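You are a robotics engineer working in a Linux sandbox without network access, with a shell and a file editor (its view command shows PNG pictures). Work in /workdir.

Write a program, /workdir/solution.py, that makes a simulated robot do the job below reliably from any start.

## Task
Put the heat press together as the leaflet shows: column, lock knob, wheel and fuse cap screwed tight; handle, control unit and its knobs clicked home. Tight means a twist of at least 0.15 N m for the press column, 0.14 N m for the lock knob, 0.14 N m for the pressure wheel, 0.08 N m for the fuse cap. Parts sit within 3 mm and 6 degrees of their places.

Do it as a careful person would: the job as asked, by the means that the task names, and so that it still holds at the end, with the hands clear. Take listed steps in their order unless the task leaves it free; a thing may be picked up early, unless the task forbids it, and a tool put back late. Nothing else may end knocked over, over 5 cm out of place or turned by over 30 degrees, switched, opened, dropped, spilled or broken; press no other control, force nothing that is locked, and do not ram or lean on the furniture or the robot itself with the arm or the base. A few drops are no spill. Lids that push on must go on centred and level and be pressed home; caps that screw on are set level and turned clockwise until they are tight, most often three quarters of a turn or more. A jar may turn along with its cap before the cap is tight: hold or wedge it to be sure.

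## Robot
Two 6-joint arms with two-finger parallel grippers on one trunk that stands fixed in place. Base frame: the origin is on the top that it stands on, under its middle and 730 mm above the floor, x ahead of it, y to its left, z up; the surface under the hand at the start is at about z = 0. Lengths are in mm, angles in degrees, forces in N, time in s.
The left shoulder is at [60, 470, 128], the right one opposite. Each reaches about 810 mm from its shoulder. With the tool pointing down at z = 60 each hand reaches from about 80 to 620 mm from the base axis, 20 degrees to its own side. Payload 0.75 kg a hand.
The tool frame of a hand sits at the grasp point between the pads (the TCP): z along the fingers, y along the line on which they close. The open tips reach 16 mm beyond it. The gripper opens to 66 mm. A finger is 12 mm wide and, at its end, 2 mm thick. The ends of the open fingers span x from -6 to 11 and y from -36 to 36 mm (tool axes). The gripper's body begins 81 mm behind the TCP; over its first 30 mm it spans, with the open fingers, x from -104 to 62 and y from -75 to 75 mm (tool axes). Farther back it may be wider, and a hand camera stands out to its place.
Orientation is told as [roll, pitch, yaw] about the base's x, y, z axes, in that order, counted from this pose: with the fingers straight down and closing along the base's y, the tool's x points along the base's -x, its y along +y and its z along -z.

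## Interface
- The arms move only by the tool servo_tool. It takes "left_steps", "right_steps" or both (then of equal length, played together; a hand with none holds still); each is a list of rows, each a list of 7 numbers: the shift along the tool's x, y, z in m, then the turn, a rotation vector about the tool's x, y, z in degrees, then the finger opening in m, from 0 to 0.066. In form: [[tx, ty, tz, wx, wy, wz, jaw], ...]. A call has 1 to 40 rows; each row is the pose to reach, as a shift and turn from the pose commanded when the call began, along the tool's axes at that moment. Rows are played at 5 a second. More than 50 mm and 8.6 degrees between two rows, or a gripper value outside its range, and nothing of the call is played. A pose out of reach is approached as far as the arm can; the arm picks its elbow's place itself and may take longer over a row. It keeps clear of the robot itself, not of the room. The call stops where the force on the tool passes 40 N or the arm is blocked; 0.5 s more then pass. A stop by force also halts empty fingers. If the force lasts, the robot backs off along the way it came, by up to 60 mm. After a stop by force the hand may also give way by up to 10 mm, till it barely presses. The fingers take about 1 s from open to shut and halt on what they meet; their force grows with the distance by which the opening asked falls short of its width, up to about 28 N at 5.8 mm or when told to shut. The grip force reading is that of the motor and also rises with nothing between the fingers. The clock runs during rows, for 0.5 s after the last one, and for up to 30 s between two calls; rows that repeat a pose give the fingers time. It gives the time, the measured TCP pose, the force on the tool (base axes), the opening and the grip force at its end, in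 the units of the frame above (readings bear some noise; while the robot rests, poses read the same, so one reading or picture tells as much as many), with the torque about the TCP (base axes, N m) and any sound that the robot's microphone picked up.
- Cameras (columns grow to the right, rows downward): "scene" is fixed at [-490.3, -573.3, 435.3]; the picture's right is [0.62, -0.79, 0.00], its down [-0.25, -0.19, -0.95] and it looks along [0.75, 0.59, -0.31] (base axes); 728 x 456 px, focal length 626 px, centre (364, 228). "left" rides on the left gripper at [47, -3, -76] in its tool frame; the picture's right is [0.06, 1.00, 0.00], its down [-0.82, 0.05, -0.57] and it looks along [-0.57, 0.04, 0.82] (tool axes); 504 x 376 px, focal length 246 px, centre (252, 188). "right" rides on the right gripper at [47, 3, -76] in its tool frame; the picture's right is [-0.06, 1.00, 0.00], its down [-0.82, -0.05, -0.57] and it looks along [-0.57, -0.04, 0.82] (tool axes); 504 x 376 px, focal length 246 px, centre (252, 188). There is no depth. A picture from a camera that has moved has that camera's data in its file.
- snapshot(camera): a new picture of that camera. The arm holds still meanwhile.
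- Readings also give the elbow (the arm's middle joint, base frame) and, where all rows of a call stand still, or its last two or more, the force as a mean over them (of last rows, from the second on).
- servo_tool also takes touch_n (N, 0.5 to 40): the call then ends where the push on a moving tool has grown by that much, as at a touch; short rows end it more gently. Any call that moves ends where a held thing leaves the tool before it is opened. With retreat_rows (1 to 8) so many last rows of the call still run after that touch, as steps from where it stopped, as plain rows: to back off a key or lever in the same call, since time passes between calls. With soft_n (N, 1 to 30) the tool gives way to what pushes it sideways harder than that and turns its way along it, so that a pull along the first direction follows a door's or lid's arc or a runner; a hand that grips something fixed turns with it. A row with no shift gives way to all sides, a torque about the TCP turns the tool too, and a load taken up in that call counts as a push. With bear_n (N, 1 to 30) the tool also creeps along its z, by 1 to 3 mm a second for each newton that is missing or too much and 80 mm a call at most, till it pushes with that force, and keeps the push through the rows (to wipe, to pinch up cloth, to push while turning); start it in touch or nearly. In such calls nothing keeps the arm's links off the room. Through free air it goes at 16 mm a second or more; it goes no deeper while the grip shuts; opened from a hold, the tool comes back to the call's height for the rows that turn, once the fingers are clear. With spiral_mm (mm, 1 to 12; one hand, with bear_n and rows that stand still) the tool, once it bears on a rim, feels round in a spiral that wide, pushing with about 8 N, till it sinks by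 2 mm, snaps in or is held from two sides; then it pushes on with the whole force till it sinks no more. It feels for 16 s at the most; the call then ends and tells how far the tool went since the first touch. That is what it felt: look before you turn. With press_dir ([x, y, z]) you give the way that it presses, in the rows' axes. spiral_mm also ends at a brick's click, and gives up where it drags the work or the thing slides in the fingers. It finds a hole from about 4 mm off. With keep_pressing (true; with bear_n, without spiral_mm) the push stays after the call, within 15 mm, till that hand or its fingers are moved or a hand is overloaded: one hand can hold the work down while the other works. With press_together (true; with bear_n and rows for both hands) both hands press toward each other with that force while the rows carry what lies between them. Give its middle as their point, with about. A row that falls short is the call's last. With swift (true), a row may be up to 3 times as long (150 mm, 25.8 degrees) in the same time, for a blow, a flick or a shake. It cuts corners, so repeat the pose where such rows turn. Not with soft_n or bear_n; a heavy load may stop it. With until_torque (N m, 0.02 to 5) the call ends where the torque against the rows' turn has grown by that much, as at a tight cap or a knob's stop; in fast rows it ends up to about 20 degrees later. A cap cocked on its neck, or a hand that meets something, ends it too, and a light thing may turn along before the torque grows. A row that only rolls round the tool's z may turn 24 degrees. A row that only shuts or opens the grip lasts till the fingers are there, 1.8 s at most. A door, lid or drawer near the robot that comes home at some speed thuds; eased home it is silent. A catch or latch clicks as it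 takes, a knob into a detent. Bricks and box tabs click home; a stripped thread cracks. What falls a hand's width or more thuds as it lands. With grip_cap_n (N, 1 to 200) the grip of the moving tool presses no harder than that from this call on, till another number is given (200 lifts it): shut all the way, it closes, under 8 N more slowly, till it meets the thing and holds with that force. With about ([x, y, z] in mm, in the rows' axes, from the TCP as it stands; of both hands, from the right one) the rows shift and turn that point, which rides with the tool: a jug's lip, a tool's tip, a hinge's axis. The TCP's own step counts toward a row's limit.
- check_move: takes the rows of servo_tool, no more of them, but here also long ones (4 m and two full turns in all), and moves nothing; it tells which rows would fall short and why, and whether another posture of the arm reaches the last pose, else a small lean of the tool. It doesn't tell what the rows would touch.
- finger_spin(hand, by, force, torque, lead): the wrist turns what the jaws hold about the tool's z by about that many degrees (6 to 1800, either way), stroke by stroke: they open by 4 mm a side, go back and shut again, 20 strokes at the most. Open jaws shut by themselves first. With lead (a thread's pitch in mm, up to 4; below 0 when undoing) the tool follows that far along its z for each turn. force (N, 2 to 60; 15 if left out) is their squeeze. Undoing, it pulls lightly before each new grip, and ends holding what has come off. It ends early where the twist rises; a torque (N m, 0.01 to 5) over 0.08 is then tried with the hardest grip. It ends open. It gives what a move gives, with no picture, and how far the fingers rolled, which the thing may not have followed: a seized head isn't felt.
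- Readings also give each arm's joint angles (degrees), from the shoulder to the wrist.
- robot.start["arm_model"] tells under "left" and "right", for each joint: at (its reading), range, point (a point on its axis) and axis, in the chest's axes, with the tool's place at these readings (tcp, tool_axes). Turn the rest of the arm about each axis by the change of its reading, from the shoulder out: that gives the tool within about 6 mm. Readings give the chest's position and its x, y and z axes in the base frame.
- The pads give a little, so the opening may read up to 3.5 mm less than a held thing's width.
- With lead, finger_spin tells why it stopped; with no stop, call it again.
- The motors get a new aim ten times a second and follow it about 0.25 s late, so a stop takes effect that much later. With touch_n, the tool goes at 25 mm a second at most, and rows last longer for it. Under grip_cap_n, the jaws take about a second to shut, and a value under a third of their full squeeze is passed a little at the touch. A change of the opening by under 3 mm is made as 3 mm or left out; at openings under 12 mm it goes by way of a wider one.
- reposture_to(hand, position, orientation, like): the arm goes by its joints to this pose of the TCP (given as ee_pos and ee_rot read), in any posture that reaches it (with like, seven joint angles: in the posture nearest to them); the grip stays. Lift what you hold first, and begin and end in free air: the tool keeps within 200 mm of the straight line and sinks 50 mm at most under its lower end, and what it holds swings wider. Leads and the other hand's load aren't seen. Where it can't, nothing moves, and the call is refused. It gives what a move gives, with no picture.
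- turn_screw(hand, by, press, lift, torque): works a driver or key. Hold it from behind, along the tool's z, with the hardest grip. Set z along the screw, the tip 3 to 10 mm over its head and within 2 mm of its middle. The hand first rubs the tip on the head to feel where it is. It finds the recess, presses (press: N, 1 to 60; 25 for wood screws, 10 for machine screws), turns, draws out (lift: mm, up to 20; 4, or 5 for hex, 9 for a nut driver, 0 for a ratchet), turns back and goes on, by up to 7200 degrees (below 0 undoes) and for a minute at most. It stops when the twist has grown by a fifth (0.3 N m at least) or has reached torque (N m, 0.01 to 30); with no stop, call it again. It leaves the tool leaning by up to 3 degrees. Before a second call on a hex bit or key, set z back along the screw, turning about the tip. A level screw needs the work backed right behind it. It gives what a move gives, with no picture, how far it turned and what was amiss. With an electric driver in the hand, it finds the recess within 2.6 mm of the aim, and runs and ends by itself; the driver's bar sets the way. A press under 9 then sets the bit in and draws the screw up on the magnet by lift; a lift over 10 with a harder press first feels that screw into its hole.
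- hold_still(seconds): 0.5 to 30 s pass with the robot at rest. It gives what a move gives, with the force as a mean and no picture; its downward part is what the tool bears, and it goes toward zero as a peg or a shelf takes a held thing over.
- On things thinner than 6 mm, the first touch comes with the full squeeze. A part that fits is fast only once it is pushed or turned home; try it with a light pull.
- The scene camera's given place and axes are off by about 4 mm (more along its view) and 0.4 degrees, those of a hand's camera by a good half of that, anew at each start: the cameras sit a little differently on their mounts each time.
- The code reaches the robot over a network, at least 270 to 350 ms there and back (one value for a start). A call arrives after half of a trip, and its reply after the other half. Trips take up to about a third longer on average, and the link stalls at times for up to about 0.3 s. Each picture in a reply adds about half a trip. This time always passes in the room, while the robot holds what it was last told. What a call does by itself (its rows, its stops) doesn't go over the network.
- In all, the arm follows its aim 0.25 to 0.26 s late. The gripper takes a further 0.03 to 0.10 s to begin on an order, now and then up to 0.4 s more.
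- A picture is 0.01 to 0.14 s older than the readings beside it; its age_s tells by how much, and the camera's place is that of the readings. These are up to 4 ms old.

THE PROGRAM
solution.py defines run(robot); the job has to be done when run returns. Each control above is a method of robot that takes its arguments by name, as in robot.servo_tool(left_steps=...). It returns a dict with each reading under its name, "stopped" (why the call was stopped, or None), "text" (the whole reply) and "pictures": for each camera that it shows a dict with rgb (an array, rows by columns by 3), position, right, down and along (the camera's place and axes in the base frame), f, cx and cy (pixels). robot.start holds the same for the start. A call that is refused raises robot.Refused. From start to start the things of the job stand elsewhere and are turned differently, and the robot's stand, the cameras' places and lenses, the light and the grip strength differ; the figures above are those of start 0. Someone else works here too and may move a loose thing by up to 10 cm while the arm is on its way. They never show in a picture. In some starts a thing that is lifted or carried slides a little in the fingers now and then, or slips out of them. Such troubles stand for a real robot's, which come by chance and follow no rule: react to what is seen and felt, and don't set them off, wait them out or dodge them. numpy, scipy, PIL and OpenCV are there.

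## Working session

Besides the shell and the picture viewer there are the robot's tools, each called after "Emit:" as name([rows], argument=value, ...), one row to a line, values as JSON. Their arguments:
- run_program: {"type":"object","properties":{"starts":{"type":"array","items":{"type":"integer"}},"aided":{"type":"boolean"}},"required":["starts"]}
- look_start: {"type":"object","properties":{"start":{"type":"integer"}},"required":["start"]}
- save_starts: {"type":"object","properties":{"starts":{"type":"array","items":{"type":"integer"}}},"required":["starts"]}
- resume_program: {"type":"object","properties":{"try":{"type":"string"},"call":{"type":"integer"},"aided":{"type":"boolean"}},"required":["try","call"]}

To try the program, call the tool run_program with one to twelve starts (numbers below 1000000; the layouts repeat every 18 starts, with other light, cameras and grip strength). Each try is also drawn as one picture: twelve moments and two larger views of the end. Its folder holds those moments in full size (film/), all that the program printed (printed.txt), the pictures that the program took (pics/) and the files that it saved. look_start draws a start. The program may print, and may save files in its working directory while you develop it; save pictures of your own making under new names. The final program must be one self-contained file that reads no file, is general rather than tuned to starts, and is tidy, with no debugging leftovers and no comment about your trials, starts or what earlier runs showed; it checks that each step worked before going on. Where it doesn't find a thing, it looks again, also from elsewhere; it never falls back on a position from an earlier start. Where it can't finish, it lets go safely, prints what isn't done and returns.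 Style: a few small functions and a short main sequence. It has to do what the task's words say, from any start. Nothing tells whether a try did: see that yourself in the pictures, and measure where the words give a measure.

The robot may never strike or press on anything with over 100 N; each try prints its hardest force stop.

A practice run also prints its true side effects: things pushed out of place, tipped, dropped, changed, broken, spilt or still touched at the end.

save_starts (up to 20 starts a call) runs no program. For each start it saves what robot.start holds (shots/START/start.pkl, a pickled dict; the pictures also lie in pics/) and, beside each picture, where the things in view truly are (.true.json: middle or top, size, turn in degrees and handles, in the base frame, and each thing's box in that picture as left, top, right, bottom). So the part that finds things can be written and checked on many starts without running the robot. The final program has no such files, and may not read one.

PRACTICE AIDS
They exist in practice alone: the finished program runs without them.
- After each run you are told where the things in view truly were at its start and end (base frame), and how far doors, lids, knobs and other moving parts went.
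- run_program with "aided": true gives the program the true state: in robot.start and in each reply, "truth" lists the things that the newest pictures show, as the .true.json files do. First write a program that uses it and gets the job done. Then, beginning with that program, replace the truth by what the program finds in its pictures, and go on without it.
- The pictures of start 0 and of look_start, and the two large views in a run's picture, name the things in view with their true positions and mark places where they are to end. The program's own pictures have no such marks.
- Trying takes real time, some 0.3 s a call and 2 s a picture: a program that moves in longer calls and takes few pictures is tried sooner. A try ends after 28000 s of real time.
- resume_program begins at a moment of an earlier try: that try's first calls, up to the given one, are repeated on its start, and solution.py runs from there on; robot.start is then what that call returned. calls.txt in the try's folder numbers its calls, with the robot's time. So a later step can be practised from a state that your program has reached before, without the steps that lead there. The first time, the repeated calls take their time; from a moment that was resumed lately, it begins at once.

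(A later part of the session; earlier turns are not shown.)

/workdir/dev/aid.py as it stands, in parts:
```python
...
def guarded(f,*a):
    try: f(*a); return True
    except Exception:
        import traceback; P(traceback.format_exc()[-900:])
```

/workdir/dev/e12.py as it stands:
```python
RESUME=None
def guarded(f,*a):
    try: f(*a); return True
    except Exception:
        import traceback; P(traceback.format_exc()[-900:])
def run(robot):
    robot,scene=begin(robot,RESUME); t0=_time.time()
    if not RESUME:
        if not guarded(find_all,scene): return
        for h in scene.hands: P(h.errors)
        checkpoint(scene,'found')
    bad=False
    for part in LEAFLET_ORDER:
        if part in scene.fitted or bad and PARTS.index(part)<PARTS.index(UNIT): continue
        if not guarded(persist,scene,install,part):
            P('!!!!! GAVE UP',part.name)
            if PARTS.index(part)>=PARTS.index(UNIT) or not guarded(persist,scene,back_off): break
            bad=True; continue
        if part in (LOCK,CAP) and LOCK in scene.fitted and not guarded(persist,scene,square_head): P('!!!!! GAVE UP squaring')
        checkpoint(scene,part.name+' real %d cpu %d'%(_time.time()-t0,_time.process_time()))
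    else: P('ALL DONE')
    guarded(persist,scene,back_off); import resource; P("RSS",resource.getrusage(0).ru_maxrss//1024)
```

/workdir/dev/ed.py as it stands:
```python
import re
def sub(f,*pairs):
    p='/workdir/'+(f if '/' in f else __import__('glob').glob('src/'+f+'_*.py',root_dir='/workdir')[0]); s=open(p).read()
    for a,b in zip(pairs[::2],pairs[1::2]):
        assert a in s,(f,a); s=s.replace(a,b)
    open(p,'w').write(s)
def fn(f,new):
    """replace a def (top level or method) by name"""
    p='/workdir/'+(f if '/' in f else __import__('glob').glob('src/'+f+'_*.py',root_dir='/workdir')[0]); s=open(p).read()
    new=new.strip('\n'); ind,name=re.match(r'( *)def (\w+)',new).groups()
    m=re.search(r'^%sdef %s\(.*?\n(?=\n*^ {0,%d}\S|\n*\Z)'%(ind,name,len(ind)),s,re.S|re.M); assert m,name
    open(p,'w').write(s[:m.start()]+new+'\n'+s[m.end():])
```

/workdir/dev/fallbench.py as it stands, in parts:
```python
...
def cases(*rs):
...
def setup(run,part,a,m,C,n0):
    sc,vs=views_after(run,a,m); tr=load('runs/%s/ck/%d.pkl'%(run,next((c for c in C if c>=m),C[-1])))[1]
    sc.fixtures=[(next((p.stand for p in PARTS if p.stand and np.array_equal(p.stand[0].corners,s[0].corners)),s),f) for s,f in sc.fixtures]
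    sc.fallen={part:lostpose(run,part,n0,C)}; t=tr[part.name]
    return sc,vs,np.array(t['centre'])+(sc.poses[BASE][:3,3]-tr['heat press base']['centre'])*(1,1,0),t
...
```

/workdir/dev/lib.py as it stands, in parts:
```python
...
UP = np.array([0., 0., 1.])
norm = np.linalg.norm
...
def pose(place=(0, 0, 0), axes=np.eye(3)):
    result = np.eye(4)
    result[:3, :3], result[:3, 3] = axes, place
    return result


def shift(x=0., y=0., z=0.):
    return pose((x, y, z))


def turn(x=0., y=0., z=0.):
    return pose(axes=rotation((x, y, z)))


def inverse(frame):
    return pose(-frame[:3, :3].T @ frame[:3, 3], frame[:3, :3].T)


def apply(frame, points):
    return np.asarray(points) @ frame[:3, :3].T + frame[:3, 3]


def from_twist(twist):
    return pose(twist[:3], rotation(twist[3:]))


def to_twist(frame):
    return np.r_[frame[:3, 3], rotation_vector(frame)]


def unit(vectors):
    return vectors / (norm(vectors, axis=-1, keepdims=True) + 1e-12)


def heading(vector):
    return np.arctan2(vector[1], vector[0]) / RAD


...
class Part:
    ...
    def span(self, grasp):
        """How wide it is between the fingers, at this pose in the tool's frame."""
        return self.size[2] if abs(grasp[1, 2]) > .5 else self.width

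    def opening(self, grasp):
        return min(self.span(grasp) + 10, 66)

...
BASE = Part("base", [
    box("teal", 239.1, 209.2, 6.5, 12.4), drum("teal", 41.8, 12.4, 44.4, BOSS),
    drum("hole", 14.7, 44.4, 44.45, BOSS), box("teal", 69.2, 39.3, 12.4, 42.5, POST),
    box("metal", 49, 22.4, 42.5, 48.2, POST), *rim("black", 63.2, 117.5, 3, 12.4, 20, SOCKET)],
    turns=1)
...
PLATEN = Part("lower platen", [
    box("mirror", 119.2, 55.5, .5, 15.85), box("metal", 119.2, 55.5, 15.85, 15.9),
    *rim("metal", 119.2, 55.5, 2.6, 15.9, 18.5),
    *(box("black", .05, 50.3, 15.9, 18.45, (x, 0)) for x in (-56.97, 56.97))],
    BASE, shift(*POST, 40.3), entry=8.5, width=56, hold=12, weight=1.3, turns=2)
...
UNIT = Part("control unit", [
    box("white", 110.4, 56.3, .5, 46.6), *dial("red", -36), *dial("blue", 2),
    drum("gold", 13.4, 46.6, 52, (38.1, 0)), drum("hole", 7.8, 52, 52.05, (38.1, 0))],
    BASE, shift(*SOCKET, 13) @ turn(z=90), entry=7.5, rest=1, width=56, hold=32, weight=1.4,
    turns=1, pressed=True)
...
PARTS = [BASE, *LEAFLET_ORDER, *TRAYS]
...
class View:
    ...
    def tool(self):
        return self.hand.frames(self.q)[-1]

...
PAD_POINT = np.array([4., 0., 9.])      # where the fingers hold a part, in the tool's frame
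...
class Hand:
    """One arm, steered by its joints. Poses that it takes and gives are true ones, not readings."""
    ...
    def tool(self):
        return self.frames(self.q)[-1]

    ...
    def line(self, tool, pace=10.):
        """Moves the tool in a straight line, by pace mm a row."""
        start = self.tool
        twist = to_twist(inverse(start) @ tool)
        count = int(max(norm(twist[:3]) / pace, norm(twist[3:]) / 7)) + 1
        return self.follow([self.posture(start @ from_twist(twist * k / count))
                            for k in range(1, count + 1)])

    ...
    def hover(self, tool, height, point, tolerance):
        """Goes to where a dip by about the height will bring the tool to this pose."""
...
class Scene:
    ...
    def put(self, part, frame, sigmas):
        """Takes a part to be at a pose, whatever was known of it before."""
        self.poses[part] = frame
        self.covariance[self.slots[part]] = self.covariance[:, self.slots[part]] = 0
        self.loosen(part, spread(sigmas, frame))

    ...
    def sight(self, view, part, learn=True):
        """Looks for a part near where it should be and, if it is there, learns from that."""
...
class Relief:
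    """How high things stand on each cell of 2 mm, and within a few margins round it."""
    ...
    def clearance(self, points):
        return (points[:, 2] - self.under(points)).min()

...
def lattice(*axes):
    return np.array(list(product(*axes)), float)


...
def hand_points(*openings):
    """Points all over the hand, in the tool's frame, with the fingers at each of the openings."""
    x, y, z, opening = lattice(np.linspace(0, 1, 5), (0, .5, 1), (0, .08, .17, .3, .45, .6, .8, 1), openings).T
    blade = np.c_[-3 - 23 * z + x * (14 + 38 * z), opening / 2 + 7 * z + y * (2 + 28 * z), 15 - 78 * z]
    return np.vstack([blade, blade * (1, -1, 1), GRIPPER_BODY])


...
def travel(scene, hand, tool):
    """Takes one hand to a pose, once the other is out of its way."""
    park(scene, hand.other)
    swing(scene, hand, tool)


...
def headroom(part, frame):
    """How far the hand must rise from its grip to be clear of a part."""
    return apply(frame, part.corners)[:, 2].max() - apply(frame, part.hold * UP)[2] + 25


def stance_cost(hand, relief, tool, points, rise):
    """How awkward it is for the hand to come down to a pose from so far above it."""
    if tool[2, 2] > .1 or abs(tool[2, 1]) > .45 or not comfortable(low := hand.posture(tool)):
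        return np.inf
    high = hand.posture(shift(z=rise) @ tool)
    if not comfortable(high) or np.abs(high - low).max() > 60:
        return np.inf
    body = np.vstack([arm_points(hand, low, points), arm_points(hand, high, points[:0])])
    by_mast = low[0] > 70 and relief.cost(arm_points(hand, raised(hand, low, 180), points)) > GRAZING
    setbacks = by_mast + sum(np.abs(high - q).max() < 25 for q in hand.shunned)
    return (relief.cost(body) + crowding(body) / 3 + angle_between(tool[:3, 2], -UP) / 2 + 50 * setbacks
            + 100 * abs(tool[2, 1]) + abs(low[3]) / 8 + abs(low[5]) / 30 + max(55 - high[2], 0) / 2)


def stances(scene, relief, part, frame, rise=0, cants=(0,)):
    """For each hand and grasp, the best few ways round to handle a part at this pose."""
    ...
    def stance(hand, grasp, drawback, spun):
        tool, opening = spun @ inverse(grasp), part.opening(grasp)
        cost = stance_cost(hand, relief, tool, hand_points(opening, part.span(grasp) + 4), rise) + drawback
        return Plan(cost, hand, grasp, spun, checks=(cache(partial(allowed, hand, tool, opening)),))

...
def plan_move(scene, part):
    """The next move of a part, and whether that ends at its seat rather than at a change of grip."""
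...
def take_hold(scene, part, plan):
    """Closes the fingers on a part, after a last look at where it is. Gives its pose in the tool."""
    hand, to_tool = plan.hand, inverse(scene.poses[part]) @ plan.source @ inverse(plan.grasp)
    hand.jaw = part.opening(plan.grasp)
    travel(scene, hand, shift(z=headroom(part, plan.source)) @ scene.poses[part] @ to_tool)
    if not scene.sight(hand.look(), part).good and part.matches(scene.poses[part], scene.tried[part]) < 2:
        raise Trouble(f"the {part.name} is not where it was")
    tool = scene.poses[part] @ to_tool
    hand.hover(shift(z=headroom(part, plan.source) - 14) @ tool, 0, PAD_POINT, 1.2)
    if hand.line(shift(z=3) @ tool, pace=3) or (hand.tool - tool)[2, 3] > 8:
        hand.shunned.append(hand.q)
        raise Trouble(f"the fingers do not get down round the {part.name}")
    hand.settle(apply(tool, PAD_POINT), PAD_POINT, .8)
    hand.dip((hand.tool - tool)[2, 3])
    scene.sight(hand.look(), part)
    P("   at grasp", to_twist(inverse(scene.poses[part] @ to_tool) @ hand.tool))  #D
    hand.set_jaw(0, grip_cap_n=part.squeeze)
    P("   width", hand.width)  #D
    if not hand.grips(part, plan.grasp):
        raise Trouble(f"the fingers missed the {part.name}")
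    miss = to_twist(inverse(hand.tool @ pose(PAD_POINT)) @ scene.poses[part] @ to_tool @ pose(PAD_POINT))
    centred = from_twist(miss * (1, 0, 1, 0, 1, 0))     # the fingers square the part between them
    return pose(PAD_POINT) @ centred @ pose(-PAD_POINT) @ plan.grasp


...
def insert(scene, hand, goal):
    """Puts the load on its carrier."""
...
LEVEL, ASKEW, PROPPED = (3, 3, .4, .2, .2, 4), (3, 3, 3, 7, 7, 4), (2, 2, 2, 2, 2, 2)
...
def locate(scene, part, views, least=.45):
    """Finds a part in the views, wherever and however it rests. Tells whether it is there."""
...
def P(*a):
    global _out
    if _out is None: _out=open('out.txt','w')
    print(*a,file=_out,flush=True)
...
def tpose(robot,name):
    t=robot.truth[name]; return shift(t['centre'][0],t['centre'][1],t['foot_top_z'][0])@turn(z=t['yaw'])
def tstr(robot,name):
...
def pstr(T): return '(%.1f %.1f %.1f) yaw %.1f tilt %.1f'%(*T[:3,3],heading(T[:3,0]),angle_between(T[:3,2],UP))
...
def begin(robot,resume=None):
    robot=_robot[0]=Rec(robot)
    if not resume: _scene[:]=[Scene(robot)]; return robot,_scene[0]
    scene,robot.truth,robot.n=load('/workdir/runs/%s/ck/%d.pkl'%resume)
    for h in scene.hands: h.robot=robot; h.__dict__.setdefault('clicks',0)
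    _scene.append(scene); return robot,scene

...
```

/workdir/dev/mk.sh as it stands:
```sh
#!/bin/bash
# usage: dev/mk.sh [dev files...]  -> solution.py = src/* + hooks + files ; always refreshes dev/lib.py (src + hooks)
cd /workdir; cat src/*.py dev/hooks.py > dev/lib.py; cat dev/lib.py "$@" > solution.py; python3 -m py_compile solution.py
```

View /workdir/view/m.png

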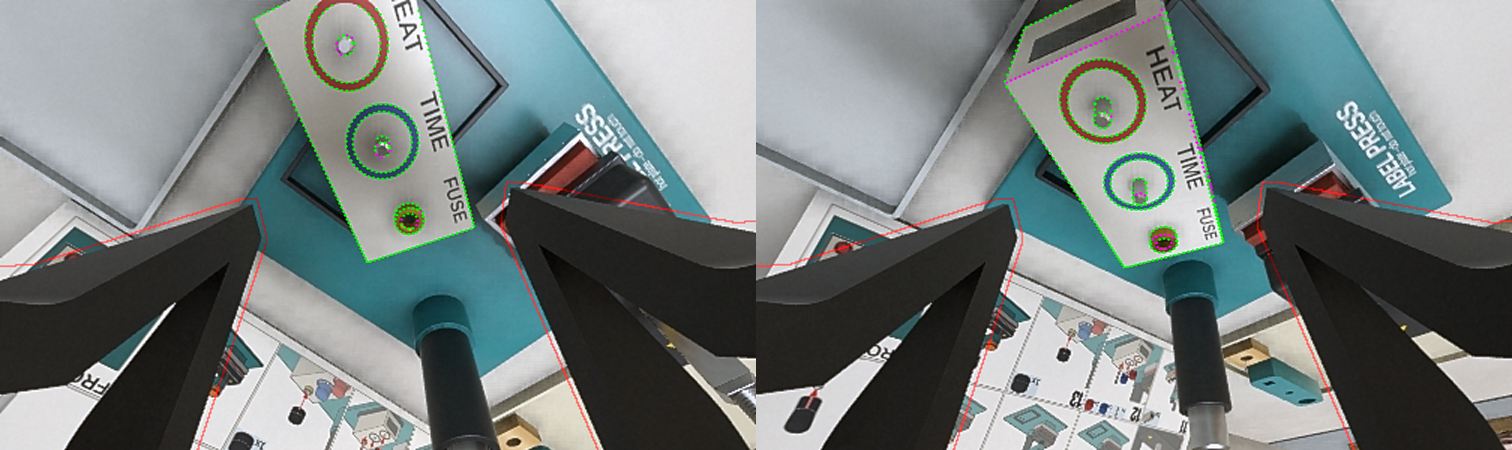

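```bash
cd /workdir; cat > /tmp/e.py <<'EOF'
import sys; sys.path.insert(0,'/workdir/dev')
from ed import *
fn('i','''
def landings(scene, part):
    """The poses in which a long part comes to rest, level or leaning, round the place where it fell."""
    relief, lost = Relief(scene, but=part), scene.fallen[part]
    underside = lattice(np.linspace(-.5, .5, 30), np.linspace(-.5, .5, 14), [-.5]) * part.size
    tips = [turn(x, y) for x, y in product((0, -3, 3), repeat=2)]
    for place in lost[:2, 3] + lattice(range(-64, 65, 16), range(-64, 65, 16)):
        middle = shift(*place) @ turn(z=heading(lost[:3, 0]))
        for _ in range(18):
            middle = max((middle @ tip for tip in tips), key=lambda frame: relief.clearance(apply(frame, underside)))
        yield shift(z=-relief.clearance(apply(middle, underside))) @ middle @ pose(-part.top / 2)
''')
EOF
python3 /tmp/e.py && dev/mk.sh dev/e12.py && (timeout 570 python3 dev/fallbench.py 0/1 050 2013unit 2008platen 2017platen 2015platen > /tmp/a0 2>&1 & timeout 570 python3 dev/fallbench.py 0/1 050 2006platen 2004pad 2013head 2009pad > /tmp/a1 2>&1; wait; cat /tmp/a0 /tmp/a1)
```

```text
2008 platen tilt 53 v2 none 50s | v12 e3 t58 q0.59 42s | v2 e471 t90 q0.67 44s
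2013 unit tilt 0 v2 none 35s | v12 none 29s | v12 none 30s
2015 platen tilt 174 v2 e4 t7 q0.58 37s
2017 platen tilt 33 v2 e4 t33 q0.60 47s | v12 e2 t33 q0.55 40s | v2 e848 t90 q0.47 11s
2004 pad tilt 0 v2 e1 t1 q0.73 22s | v12 e1 t2 q0.72 29s | v2 e1 t1 q0.64 23s
2006 platen tilt 43 v2 e6 t28 q0.50 51s | v12 e2 t45 q0.57 43s | v2 e7 t49 q0.66 42s
2009 pad tilt 1 v2 e1 t1 q0.78 22s | v12 e2 t1 q0.65 21s | v2 e36 t90 q0.76 22s
2013 head tilt 0 v2 e1 t0 q0.70 35s | v12 e1 t0 q0.63 28s | v12 e1 t3 q0.62 30s
```

```bash
cd /workdir; cat > /tmp/v.py <<'EOF'
import sys; sys.path.insert(0,'/workdir/dev')
from fallbench import *
ims=[]
for run,part,n,ms,C in cases('050'):
    if run[-4:]+part.name.split()[-1] not in ('2013unit',): continue
    sc,vs,c,t=setup(run,part,n,ms[0],C,n); print(t)
    T=shift(c[0],c[1],t['foot_top_z'][0])@turn(z=t['yaw']+90)
    print(pstr(sc.fallen[part]),[ (p.name,pstr(f)) for p,f in sc.poses.items() if p in (BASE,UNIT)])
    for f in landings(sc,part):
        if norm(apply(f-T,part.top/2)[:2])<28:
            sc.put(part,f,(8,8,4,8,8,9)); print(pstr(f),['%.2f'%sc.sight(v,part,learn=False).quality for v in vs])
EOF
python3 /tmp/v.py
```

```text
{'name': 'control unit', 'centre': [342.0, -158.0, 50.0], 'size': [56.0, 110.0, 57.0], 'yaw': -25.0, 'tilt': 0, 'foot_top_z': [21.0, 78.0]}
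(358.3 -140.2 188.0) yaw 64.3 tilt 0.3 [('base', '(351.0 -68.2 0.1) yaw -85.9 tilt 0.1'), ('control unit', '(358.2 -140.1 5.2) yaw -0.3 tilt 0.4')]
(339.5 -159.0 120.4) yaw 74.7 tilt 41.6 ['0.12', '0.13']
(341.3 -154.3 123.2) yaw 67.2 tilt 32.4 ['0.26', '0.12']
(336.0 -143.3 122.7) yaw 65.2 tilt 21.2 ['0.22', '0.14']
(346.6 -163.1 124.4) yaw 64.3 tilt 21.0 ['0.16', '0.16']
(347.4 -152.2 128.0) yaw 65.1 tilt 13.4 ['0.11', '0.11']
(347.5 -146.0 127.5) yaw 63.4 tilt 16.2 ['0.13', '0.14']
(353.0 -160.2 126.9) yaw 60.9 tilt 27.7 ['0.15', '0.20']
(358.3 -156.2 127.8) yaw 64.3 tilt 0.0 ['0.13', '0.15']
(355.7 -145.5 127.4) yaw 64.3 tilt 12.0 ['0.10', '0.31']
```

```bash
cd /workdir; sed -i 's/    sc.fallen={part:lostpose/    if part is UNIT: sc.poses.pop(HEAD,None)\n    sc.fallen={part:lostpose/' dev/fallbench.py; timeout 500 python3 dev/fallbench.py 0/1 050 2013unit; grep -n "def fallen_guesses" -A12 src/i_find.py; awk 'length>125{print FILENAME": "FNR": "length}' src/*.py | head -20
```

```text
2013 unit tilt 0 v2 e6 t0 q0.84 32s | v12 e7 t0 q0.79 28s | v12 e11 t0 q0.85 9s
137:def fallen_guesses(scene, part, views):
138-    """The landings that fit the views best, for a part that may lie on top of the press or lean on it."""
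139-    fits = []
140-    for frame in landings(scene, part):
141-        scene.put(part, frame, (8, 8, 4, 8, 8, 9))
142-        fits += [scene.sight(view, part, learn=False) for view in best_views(views, part, frame)[:2]]
143-    return [(.35, each.pose, PROPPED) for each in sorted(fits, key=lambda each: each.good * each.quality * each.count)[-12:]]
144-
145-
146-def locate(scene, part, views, least=.45):
147-    """Finds a part in the views, wherever and however it rests. Tells whether it is there."""
148-    def rated(score, frame, sigmas):
149-        scene.put(part, frame, sigmas)
src/j_main.py: 12: 147
```

```bash
cd /workdir; cat > /tmp/e.py <<'EOF'
import sys; sys.path.insert(0,'/workdir/dev')
from ed import *
sub('i','''    return [(.35, each.pose, PROPPED) for each in sorted(fits, key=lambda each: each.good * each.quality * each.count)[-12:]]
''','''    fits.sort(key=lambda each: each.good * each.quality * each.count)
    return [(.35, each.pose, PROPPED) for each in fits[-12:]]
''')
sub('g','def stance_cost(hand, relief, tool, points, rise):','def stance_cost(hand, relief, tool, points, rise, most_roll=.45):',
 'abs(tool[2, 1]) > .45 or','abs(tool[2, 1]) > most_roll or',
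 '''        cost = stance_cost(hand, relief, tool, hand_points(opening, part.span(grasp) + 4), rise) + drawback
''','''        points = hand_points(opening, part.span(grasp) + 4)
        cost = stance_cost(hand, relief, tool, points, rise, .85 if part.long else .45) + drawback
''')
sub('h','''    hand, to_tool = plan.hand, inverse(scene.poses[part]) @ plan.source @ inverse(plan.grasp)
    hand.jaw = part.opening(plan.grasp)
    travel(scene, hand, shift(z=headroom(part, plan.source)) @ scene.poses[part] @ to_tool)
''','''    hand, tool, rise = plan.hand, plan.source @ inverse(plan.grasp), headroom(part, plan.source)
    to_tool, back = inverse(scene.poses[part]) @ tool, unit(UP - tool[2, 1] * tool[:3, 1])
    hand.jaw = part.opening(plan.grasp)
    travel(scene, hand, pose(rise * back) @ tool)
''','hand.hover(shift(z=headroom(part, plan.source) - 14) @ tool, 0, PAD_POINT, 1.2)','hand.hover(pose((rise - 14) * back) @ tool, 0, PAD_POINT, 1.2)',
 'if hand.line(shift(z=3) @ tool, pace=3) or','if hand.line(pose(3 * back) @ tool, pace=3) or')
EOF
python3 /tmp/e.py && dev/mk.sh dev/e12.py; cat > /tmp/v.py <<'EOF'
import sys; sys.path.insert(0,'/workdir/dev')
from fallbench import *
lib.Hand.allows=lambda *a:True
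for run,part,n,ms,C in cases('050'):
    if run[-4:]+part.name.split()[-1] not in ('2017platen','2008platen','2006platen'): continue
    sc,vs,c,t=setup(run,part,ms[0],ms[1],C,n); locate(sc,part,vs); print(run,n,[x for x in C if n<=x<=ms[0]],repr(to_twist(sc.fallen[part]).round(1)),pstr(sc.poses[part]))
    for h in sc.hands: h.shunned=[]
    relief=Relief(sc,but=part); takes=stances(sc,relief,part,sc.poses[part],cants=(0,-7,7))
    print(sorted(round(p[0].cost) for p in takes if p[0].cost<1e9)[:8])
    try:
        p,f=plan_move(sc,part); T=p.source@inverse(p.grasp); print(p.cost,f,p.hand.side,T[2,:3])
    except Trouble as e: print(e)
EOF
timeout 550 python3 /tmp/v.py
```

```text
050_start2006 228 [232, 234] array([310.7, 114.1, 101.3,  -4.8,   0.5, -35.8]) (327.4 167.7 32.4) yaw -38.9 tilt 45.2
[88, 89, 92, 93, 96, 98, 100, 105]
91.59624200127215 True left [-0.05 -0.62 -0.79]
050_start2008 243 [247, 249] array([410.4,  20.9,  98.5,  -0.2,  -0.1, -21.3]) (410.9 61.5 38.7) yaw -8.4 tilt 57.9
[120, 265, 269, 269, 275, 309, 321, 334]
146.165628354223 True left [-0.01 -0.78 -0.63]
050_start2017 244 [248, 250] array([389.3, 193.6,  98.1,  -0.2,   0.1,  50.7]) (394.2 251.7 37.6) yaw 54.5 tilt 33.1
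[19, 19, 22, 23, 23, 23, 28, 28]
35.24978763017618 True left [ 0.5   0.12 -0.86]
```

```bash
cd /workdir; cat > dev/e21.py <<'EOF'

def run(robot):
    s=int(_os.getcwd().split('start')[-1].split('_')[0])
    n,lost={2006:(232,[310.7,114.1,101.3,-4.8,.5,-35.8]),2008:(247,[410.4,20.9,98.5,0,0,-21.3]),2017:(248,[389.3,193.6,98.1,0,0,50.7])}[s]
    robot,scene=begin(robot,('050_start%d'%s,n)); scene.fallen={PLATEN:from_twist(np.array(lost))}
    scene.fixtures=[(next((p.stand for p in PARTS if p.stand and np.array_equal(p.stand[0].corners,s[0].corners)),s),f) for s,f in scene.fixtures]
    P('OK' if guarded(persist,scene,install,PLATEN) else '!!!!! GAVE UP'); guarded(persist,scene,back_off)
EOF
dev/mk.sh dev/e21.py; sed -n 230,235p runs/050_start2006/calls.txt | cut -c1-120
```

```text
230 568.3 s servo_tool
231 572.5 s servo_tool
232 576.7 s servo_tool
233 577.1 s snapshot
234 579.6 s servo_tool
235 580.0 s snapshot
```

Emit:
resume_program(try="050_start2006", call=232, aided=true)

```text
start 2006: the program crashed; ended at 577 s after 0 calls; force stops 0; side effects: none; picture: runs/051_start2006/film.png
truly, at the start (base frame, mm): heat press base middle [348.0, 76.0, 25.0], turned -96.0 degrees; lower platen middle [232.0, 442.0, 15.0], turned -90.0 degrees; silicone pad middle [315.0, 442.0, 11.0], turned -90.0 degrees; heater head middle [400.0, 442.0, 54.0], turned -90.0 degrees; spacer tube middle [239.0, 290.0, 45.0], turned 20.0 degrees; press arm middle [475.0, 417.0, 18.0], turned 0.0 degrees; fuse middle [385.0, -285.0, 21.0], turned -90.0 degrees; press column middle [465.0, 298.0, 73.0], turned -90.0 degrees; lock knob middle [210.0, -150.0, 17.0], turned -93.0 degrees; pressure wheel middle [144.0, -221.0, 12.0], turned 151.0 degrees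; handle rod middle [460.0, -285.0, 48.0], turned -90.0 degrees; handle grip middle [216.0, -100.0, 18.0], turned 102.0 degrees; control unit middle [425.0, -125.0, 34.0], turned -90.0 degrees; heat knob middle [281.0, -86.0, 13.0], turned -137.0 degrees; time knob middle [342.0, -257.0, 13.0], turned 121.0 degrees; fuse cap middle [292.0, -282.0, 12.0], turned -85.0 degrees
truly, at the end (base frame, mm): heat press base middle [349.0, 76.0, 25.0], turned -96.0 degrees; lower platen middle [328.0, 173.0, 38.0], turned -38.0 degrees; silicone pad middle [315.0, 442.0, 11.0], turned -90.0 degrees; heater head middle [400.0, 442.0, 54.0], turned -90.0 degrees; spacer tube middle [417.0, 109.0, 85.0], turned 14.0 degrees; press arm middle [475.0, 417.0, 18.0], turned 0.0 degrees; fuse middle [385.0, -285.0, 21.0], turned -90.0 degrees; press column middle [417.0, 109.0, 99.0], turned -109.0 degrees; lock knob middle [210.0, -150.0, 17.0], turned -93.0 degrees; pressure wheel middle [144.0, -221.0, 12.0], turned 151.0 degrees; handle rod middle [460.0, -285.0, 48.0], turned -90.0 degrees; handle grip middle [216.0, -100.0, 18.0], turned 102.0 degrees; control unit middle [425.0, -125.0, 34.0], turned -90.0 degrees; heat knob middle [281.0, -86.0, 13.0], turned -137.0 degrees; time knob middle [342.0, -257.0, 13.0], turned 121.0 degrees; fuse cap middle [292.0, -282.0, 12.0], turned -85.0 degrees
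Traceback (most recent call last):
  File "solution.py", line 2012, in run
    P('OK' if guarded(persist,scene,install,PLATEN) else '!!!!! GAVE UP'); guarded(persist,scene,back_off)
              ^^^^^^^
NameError: name 'guarded' is not defined
```

```bash
cd /workdir; dev/mk.sh dev/e12.py dev/e21.py
```

```text
(no output)
```

Emit:
resume_program(try="050_start2006", call=232, aided=true)

```text
start 2006: the program ran to its end; ended at 786 s after 109 calls; force stops 0; side effects: none; picture: runs/052_start2006/film.png
truly, at the start (base frame, mm): heat press base middle [348.0, 76.0, 25.0], turned -96.0 degrees; lower platen middle [232.0, 442.0, 15.0], turned -90.0 degrees; silicone pad middle [315.0, 442.0, 11.0], turned -90.0 degrees; heater head middle [400.0, 442.0, 54.0], turned -90.0 degrees; spacer tube middle [239.0, 290.0, 45.0], turned 20.0 degrees; press arm middle [475.0, 417.0, 18.0], turned 0.0 degrees; fuse middle [385.0, -285.0, 21.0], turned -90.0 degrees; press column middle [465.0, 298.0, 73.0], turned -90.0 degrees; lock knob middle [210.0, -150.0, 17.0], turned -93.0 degrees; pressure wheel middle [144.0, -221.0, 12.0], turned 151.0 degrees; handle rod middle [460.0, -285.0, 48.0], turned -90.0 degrees; handle grip middle [216.0, -100.0, 18.0], turned 102.0 degrees; control unit middle [425.0, -125.0, 34.0], turned -90.0 degrees; heat knob middle [281.0, -86.0, 13.0], turned -137.0 degrees; time knob middle [342.0, -257.0, 13.0], turned 121.0 degrees; fuse cap middle [292.0, -282.0, 12.0], turned -85.0 degrees
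truly, at the end (base frame, mm): heat press base middle [349.0, 76.0, 25.0], turned -96.0 degrees; lower platen middle [308.0, 120.0, 50.0], turned -96.0 degrees; silicone pad middle [315.0, 442.0, 11.0], turned -90.0 degrees; heater head middle [400.0, 442.0, 54.0], turned -90.0 degrees; coil spring middle [127.0, 290.0, 13.0], turned -40.0 degrees; spacer tube middle [417.0, 109.0, 85.0], turned 14.0 degrees; press arm middle [475.0, 417.0, 18.0], turned 0.0 degrees; fuse middle [385.0, -285.0, 21.0], turned -90.0 degrees; press column middle [417.0, 109.0, 99.0], turned -109.0 degrees; lock knob middle [210.0, -150.0, 17.0], turned -93.0 degrees; pressure wheel middle [144.0, -221.0, 12.0], turned 151.0 degrees; handle rod middle [460.0, -285.0, 48.0], turned -90.0 degrees; handle grip middle [216.0, -100.0, 18.0], turned 102.0 degrees; control unit middle [425.0, -125.0, 34.0], turned -90.0 degrees; heat knob middle [281.0, -86.0, 13.0], turned -137.0 degrees; time knob middle [342.0, -257.0, 13.0], turned 121.0 degrees
```

Emit:
resume_program(try="050_start2017", call=248, aided=true)

```text
start 2017: the program ran to its end; ended at 739 s after 45 calls; force stops 0; side effects: none; picture: runs/053_start2017/film.png
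truly, at the start (base frame, mm): heat press base middle [341.0, 156.0, 25.0], turned 171.0 degrees; lower platen middle [232.0, 492.0, 15.0], turned -90.0 degrees; silicone pad middle [315.0, 492.0, 11.0], turned -90.0 degrees; heater head middle [400.0, 492.0, 54.0], turned -90.0 degrees; coil spring middle [273.0, 333.0, 18.0], turned -172.0 degrees; press arm middle [475.0, 467.0, 18.0], turned 0.0 degrees; fuse middle [385.0, -235.0, 21.0], turned -90.0 degrees; press column middle [465.0, 348.0, 73.0], turned -90.0 degrees; lock knob middle [232.0, -220.0, 17.0], turned 75.0 degrees; pressure wheel middle [110.0, -244.0, 12.0], turned -7.0 degrees; handle rod middle [460.0, -235.0, 48.0], turned -90.0 degrees; handle grip middle [83.0, -60.0, 13.0], turned -151.0 degrees; control unit middle [405.0, -75.0, 34.0], turned -113.0 degrees; heat knob middle [290.0, -72.0, 13.0], turned 104.0 degrees; time knob middle [436.0, -154.0, 13.0], turned -68.0 degrees; fuse cap middle [421.0, -257.0, 12.0], turned -13.0 degrees
truly, at the end (base frame, mm): heat press base middle [341.0, 156.0, 25.0], turned 171.0 degrees; lower platen middle [387.0, 193.0, 50.0], turned 171.0 degrees; silicone pad middle [315.0, 492.0, 11.0], turned -90.0 degrees; heater head middle [400.0, 492.0, 54.0], turned -90.0 degrees; coil spring middle [273.0, 333.0, 18.0], turned -172.0 degrees; spacer tube middle [369.0, 85.0, 85.0], turned 74.0 degrees; press arm middle [475.0, 467.0, 18.0], turned 0.0 degrees; fuse middle [385.0, -235.0, 21.0], turned -90.0 degrees; press column middle [370.0, 85.0, 99.0], turned -145.0 degrees; lock knob middle [232.0, -220.0, 17.0], turned 75.0 degrees; pressure wheel middle [110.0, -244.0, 12.0], turned -7.0 degrees; handle rod middle [460.0, -235.0,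 48.0], turned -90.0 degrees; handle grip middle [83.0, -60.0, 13.0], turned -151.0 degrees; control unit middle [405.0, -75.0, 34.0], turned -113.0 degrees; heat knob middle [290.0, -72.0, 13.0], turned 104.0 degrees; time knob middle [436.0, -154.0, 13.0], turned -68.0 degrees
```

```bash
cd /workdir; grep -v "settle\|\[.*t=" runs/052_start2006/out.txt | cut -c1-190 | head -70
```

```text
 236 locate lower platen: 0.18 s0.35 q0.52 (335 167) U-39 | 0.17 s0.35 q0.47 (332 164) U-38 | 0.16 s0.35 q0.46 (328 165) U-38
   PROPPED (329.6 162.0 34.8) yaw -39.1 tilt 54.1
 236 see lower platen q0.77 n427 d[ 0.3 -0.7  0.6 -0.1  0.   0.1] err [ 7.5 -5.9  3.1] tilt 43/54.2
 236 see lower platen q0.29 n304 d[-0.1 -0.1 -0.8  0.2 -0.1 -0.1] err [ 7.5 -5.9  3.1] tilt 43/54.2
##### lower platen left cost 115 lean 10 True
 278 see lower platen q0.17 n244 d[ 0.4  0.6  1.3  0.5 -0.5 -0.6] err [ 7.5 -5.9  3.1] tilt 43/54.2
!!!!! TROUBLE 278 the lower platen is not where it was
 285 locate lower platen: 0.27 s0.35 q0.78 (335 167) U-39 | 0.15 s0.35 q0.41 (334 164) U144 | 0.10 s0.19 q0.55 (14 -122) L180
 285 see lower platen q0.80 n356 d[ -8.2   1.1   2.6   6.3  -9.5 -10.2] err [2.3 0.3 5.7] tilt 43/47.3
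 285 see lower platen q0.60 n442 d[ 3.   2.2 -0.4  0.7  1.3  1.4] err [ 4.6 -1.1  2.5] tilt 43/46.5
##### lower platen left cost 93 lean 0 True
 287 see lower platen q0.85 n272 d[0.1 0.7 0.7 0.9 0.8 1. ] err [ 4.9 -1.2  2.5] tilt 43/45.7
 295 see lower platen q0.68 n358 d[ 0.5  0.6 -1.1  1.4 -0.1  0.5] err [ 5.1 -1.5  2.1] tilt 43/44.7
   at grasp [ 0.56  1.46 -0.25  0.61 -0.17  0.2 ]
   width 56.1
 298 load lower platen q0.80 n345 d[ 0.5 -0.5  0.2 -2.2 -1.5 -0.1] err [ 4.2 -2.   1.1] tilt 41/40.6
 300 see base q0.87 n176 d[ 1.6  0.4  0.   0.  -0.1 -0.1] err [ 3.6 -2.4 -0.5] tilt 0/0.1
 302 see base q0.89 n213 d[ 0.1  0.9 -0.   0.1 -0.  -0.1] err [ 3.7 -2.4 -0.5] tilt 0/0.1
 304 load lower platen q0.86 n347 d[ 0.1 -0.1 -0.1 -0.3 -0.   0.2] err [ 3.9 -0.9  2. ] tilt 1/0.4
 304 see base q0.99 n178 d[ 0.4 -0.1  1.1 -0.  -0.2 -0.1] err [ 3.7 -2.4 -0.5] tilt 0/0.1
 319 load lower platen q0.83 n328 d[-1.3  0.4 -0.2  1.2  5.6  0.7] err [ 4.7 -1.   0.2] tilt 7/6.1
   dipped to 8.2/2.5 [0.07 1.02 4.48]
   peck 0 stuck at 8.2 [0.03 1.06 4.46] [-4.6  6.5 11.7]
 322 load lower platen q0.91 n331 d[ 0.   0.  -0.1  0.2 -0.1  0. ] err [3.9 0.1 1. ] tilt 6/5.5
 322 see base q0.96 n202 d[-0.2  0.4 -0.2  0.1  0.   0. ] err [ 3.7 -2.4 -0.5] tilt 0/0.1
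 330 load lower platen q0.91 n332 d[ 0.2  0.2  0.   0.5 -0.8 -0.4] err [ 3.6 -0.5  0.5] tilt 1/0.7
   dipped to 0.9/2.2 [-0.21  1.47  0.69]
 332 load lower platen q0.88 n331 d[ 0.1  0.   0.   0.1 -0.6 -0.1] err [ 3.8 -0.8  0.1] tilt 0/0.8
   peck 1 stuck at 0.8 [-0.12  1.11  0.25] [-8.8 11.6  4.1]
 336 see base q0.89 n350 d[-1.2 -0.5 -0.7 -0.1  0.   0.1] err [ 3.2 -1.1 -0.5] tilt 0/0.1
 336 see lower platen q0.99 n242 d[ 1.8  0.3 -0.6 -0.4 -0.3 -0.1] err [ 3.4 -0.8 -0.2] tilt 0/1.0
 338 see base q0.98 n295 d[ 0.4  0.2 -0.5  0.   0.1 -0.1] err [ 3.3 -0.9 -0.5] tilt 0/0.1
 338 see lower platen q0.93 n504 d[0.  0.4 0.8 1.2 0.3 0.3] err [ 3.4 -0.8  0.2] tilt 0/1.3
   seated? True [ 0.35  0.16  0.38  1.08 -0.74  0.14] lower platen [308.0, 120.0, 50.0] yaw -96.0 tilt 0 z [40.0, 59.0] TRUE miss [-0.4 -0.5 -0.3]
OK
```

```bash
cd /workdir; rm -rf src_bak_ctx15; cp -r src src_bak_ctx15; rm -rf runs/049_*/pics; dev/mk.sh dev/e12.py; tail -22 solution.py | head -5
```

```text
RESUME=None
def guarded(f,*a):
    try: f(*a); return True
    except Exception:
        import traceback; P(traceback.format_exc()[-900:])
```

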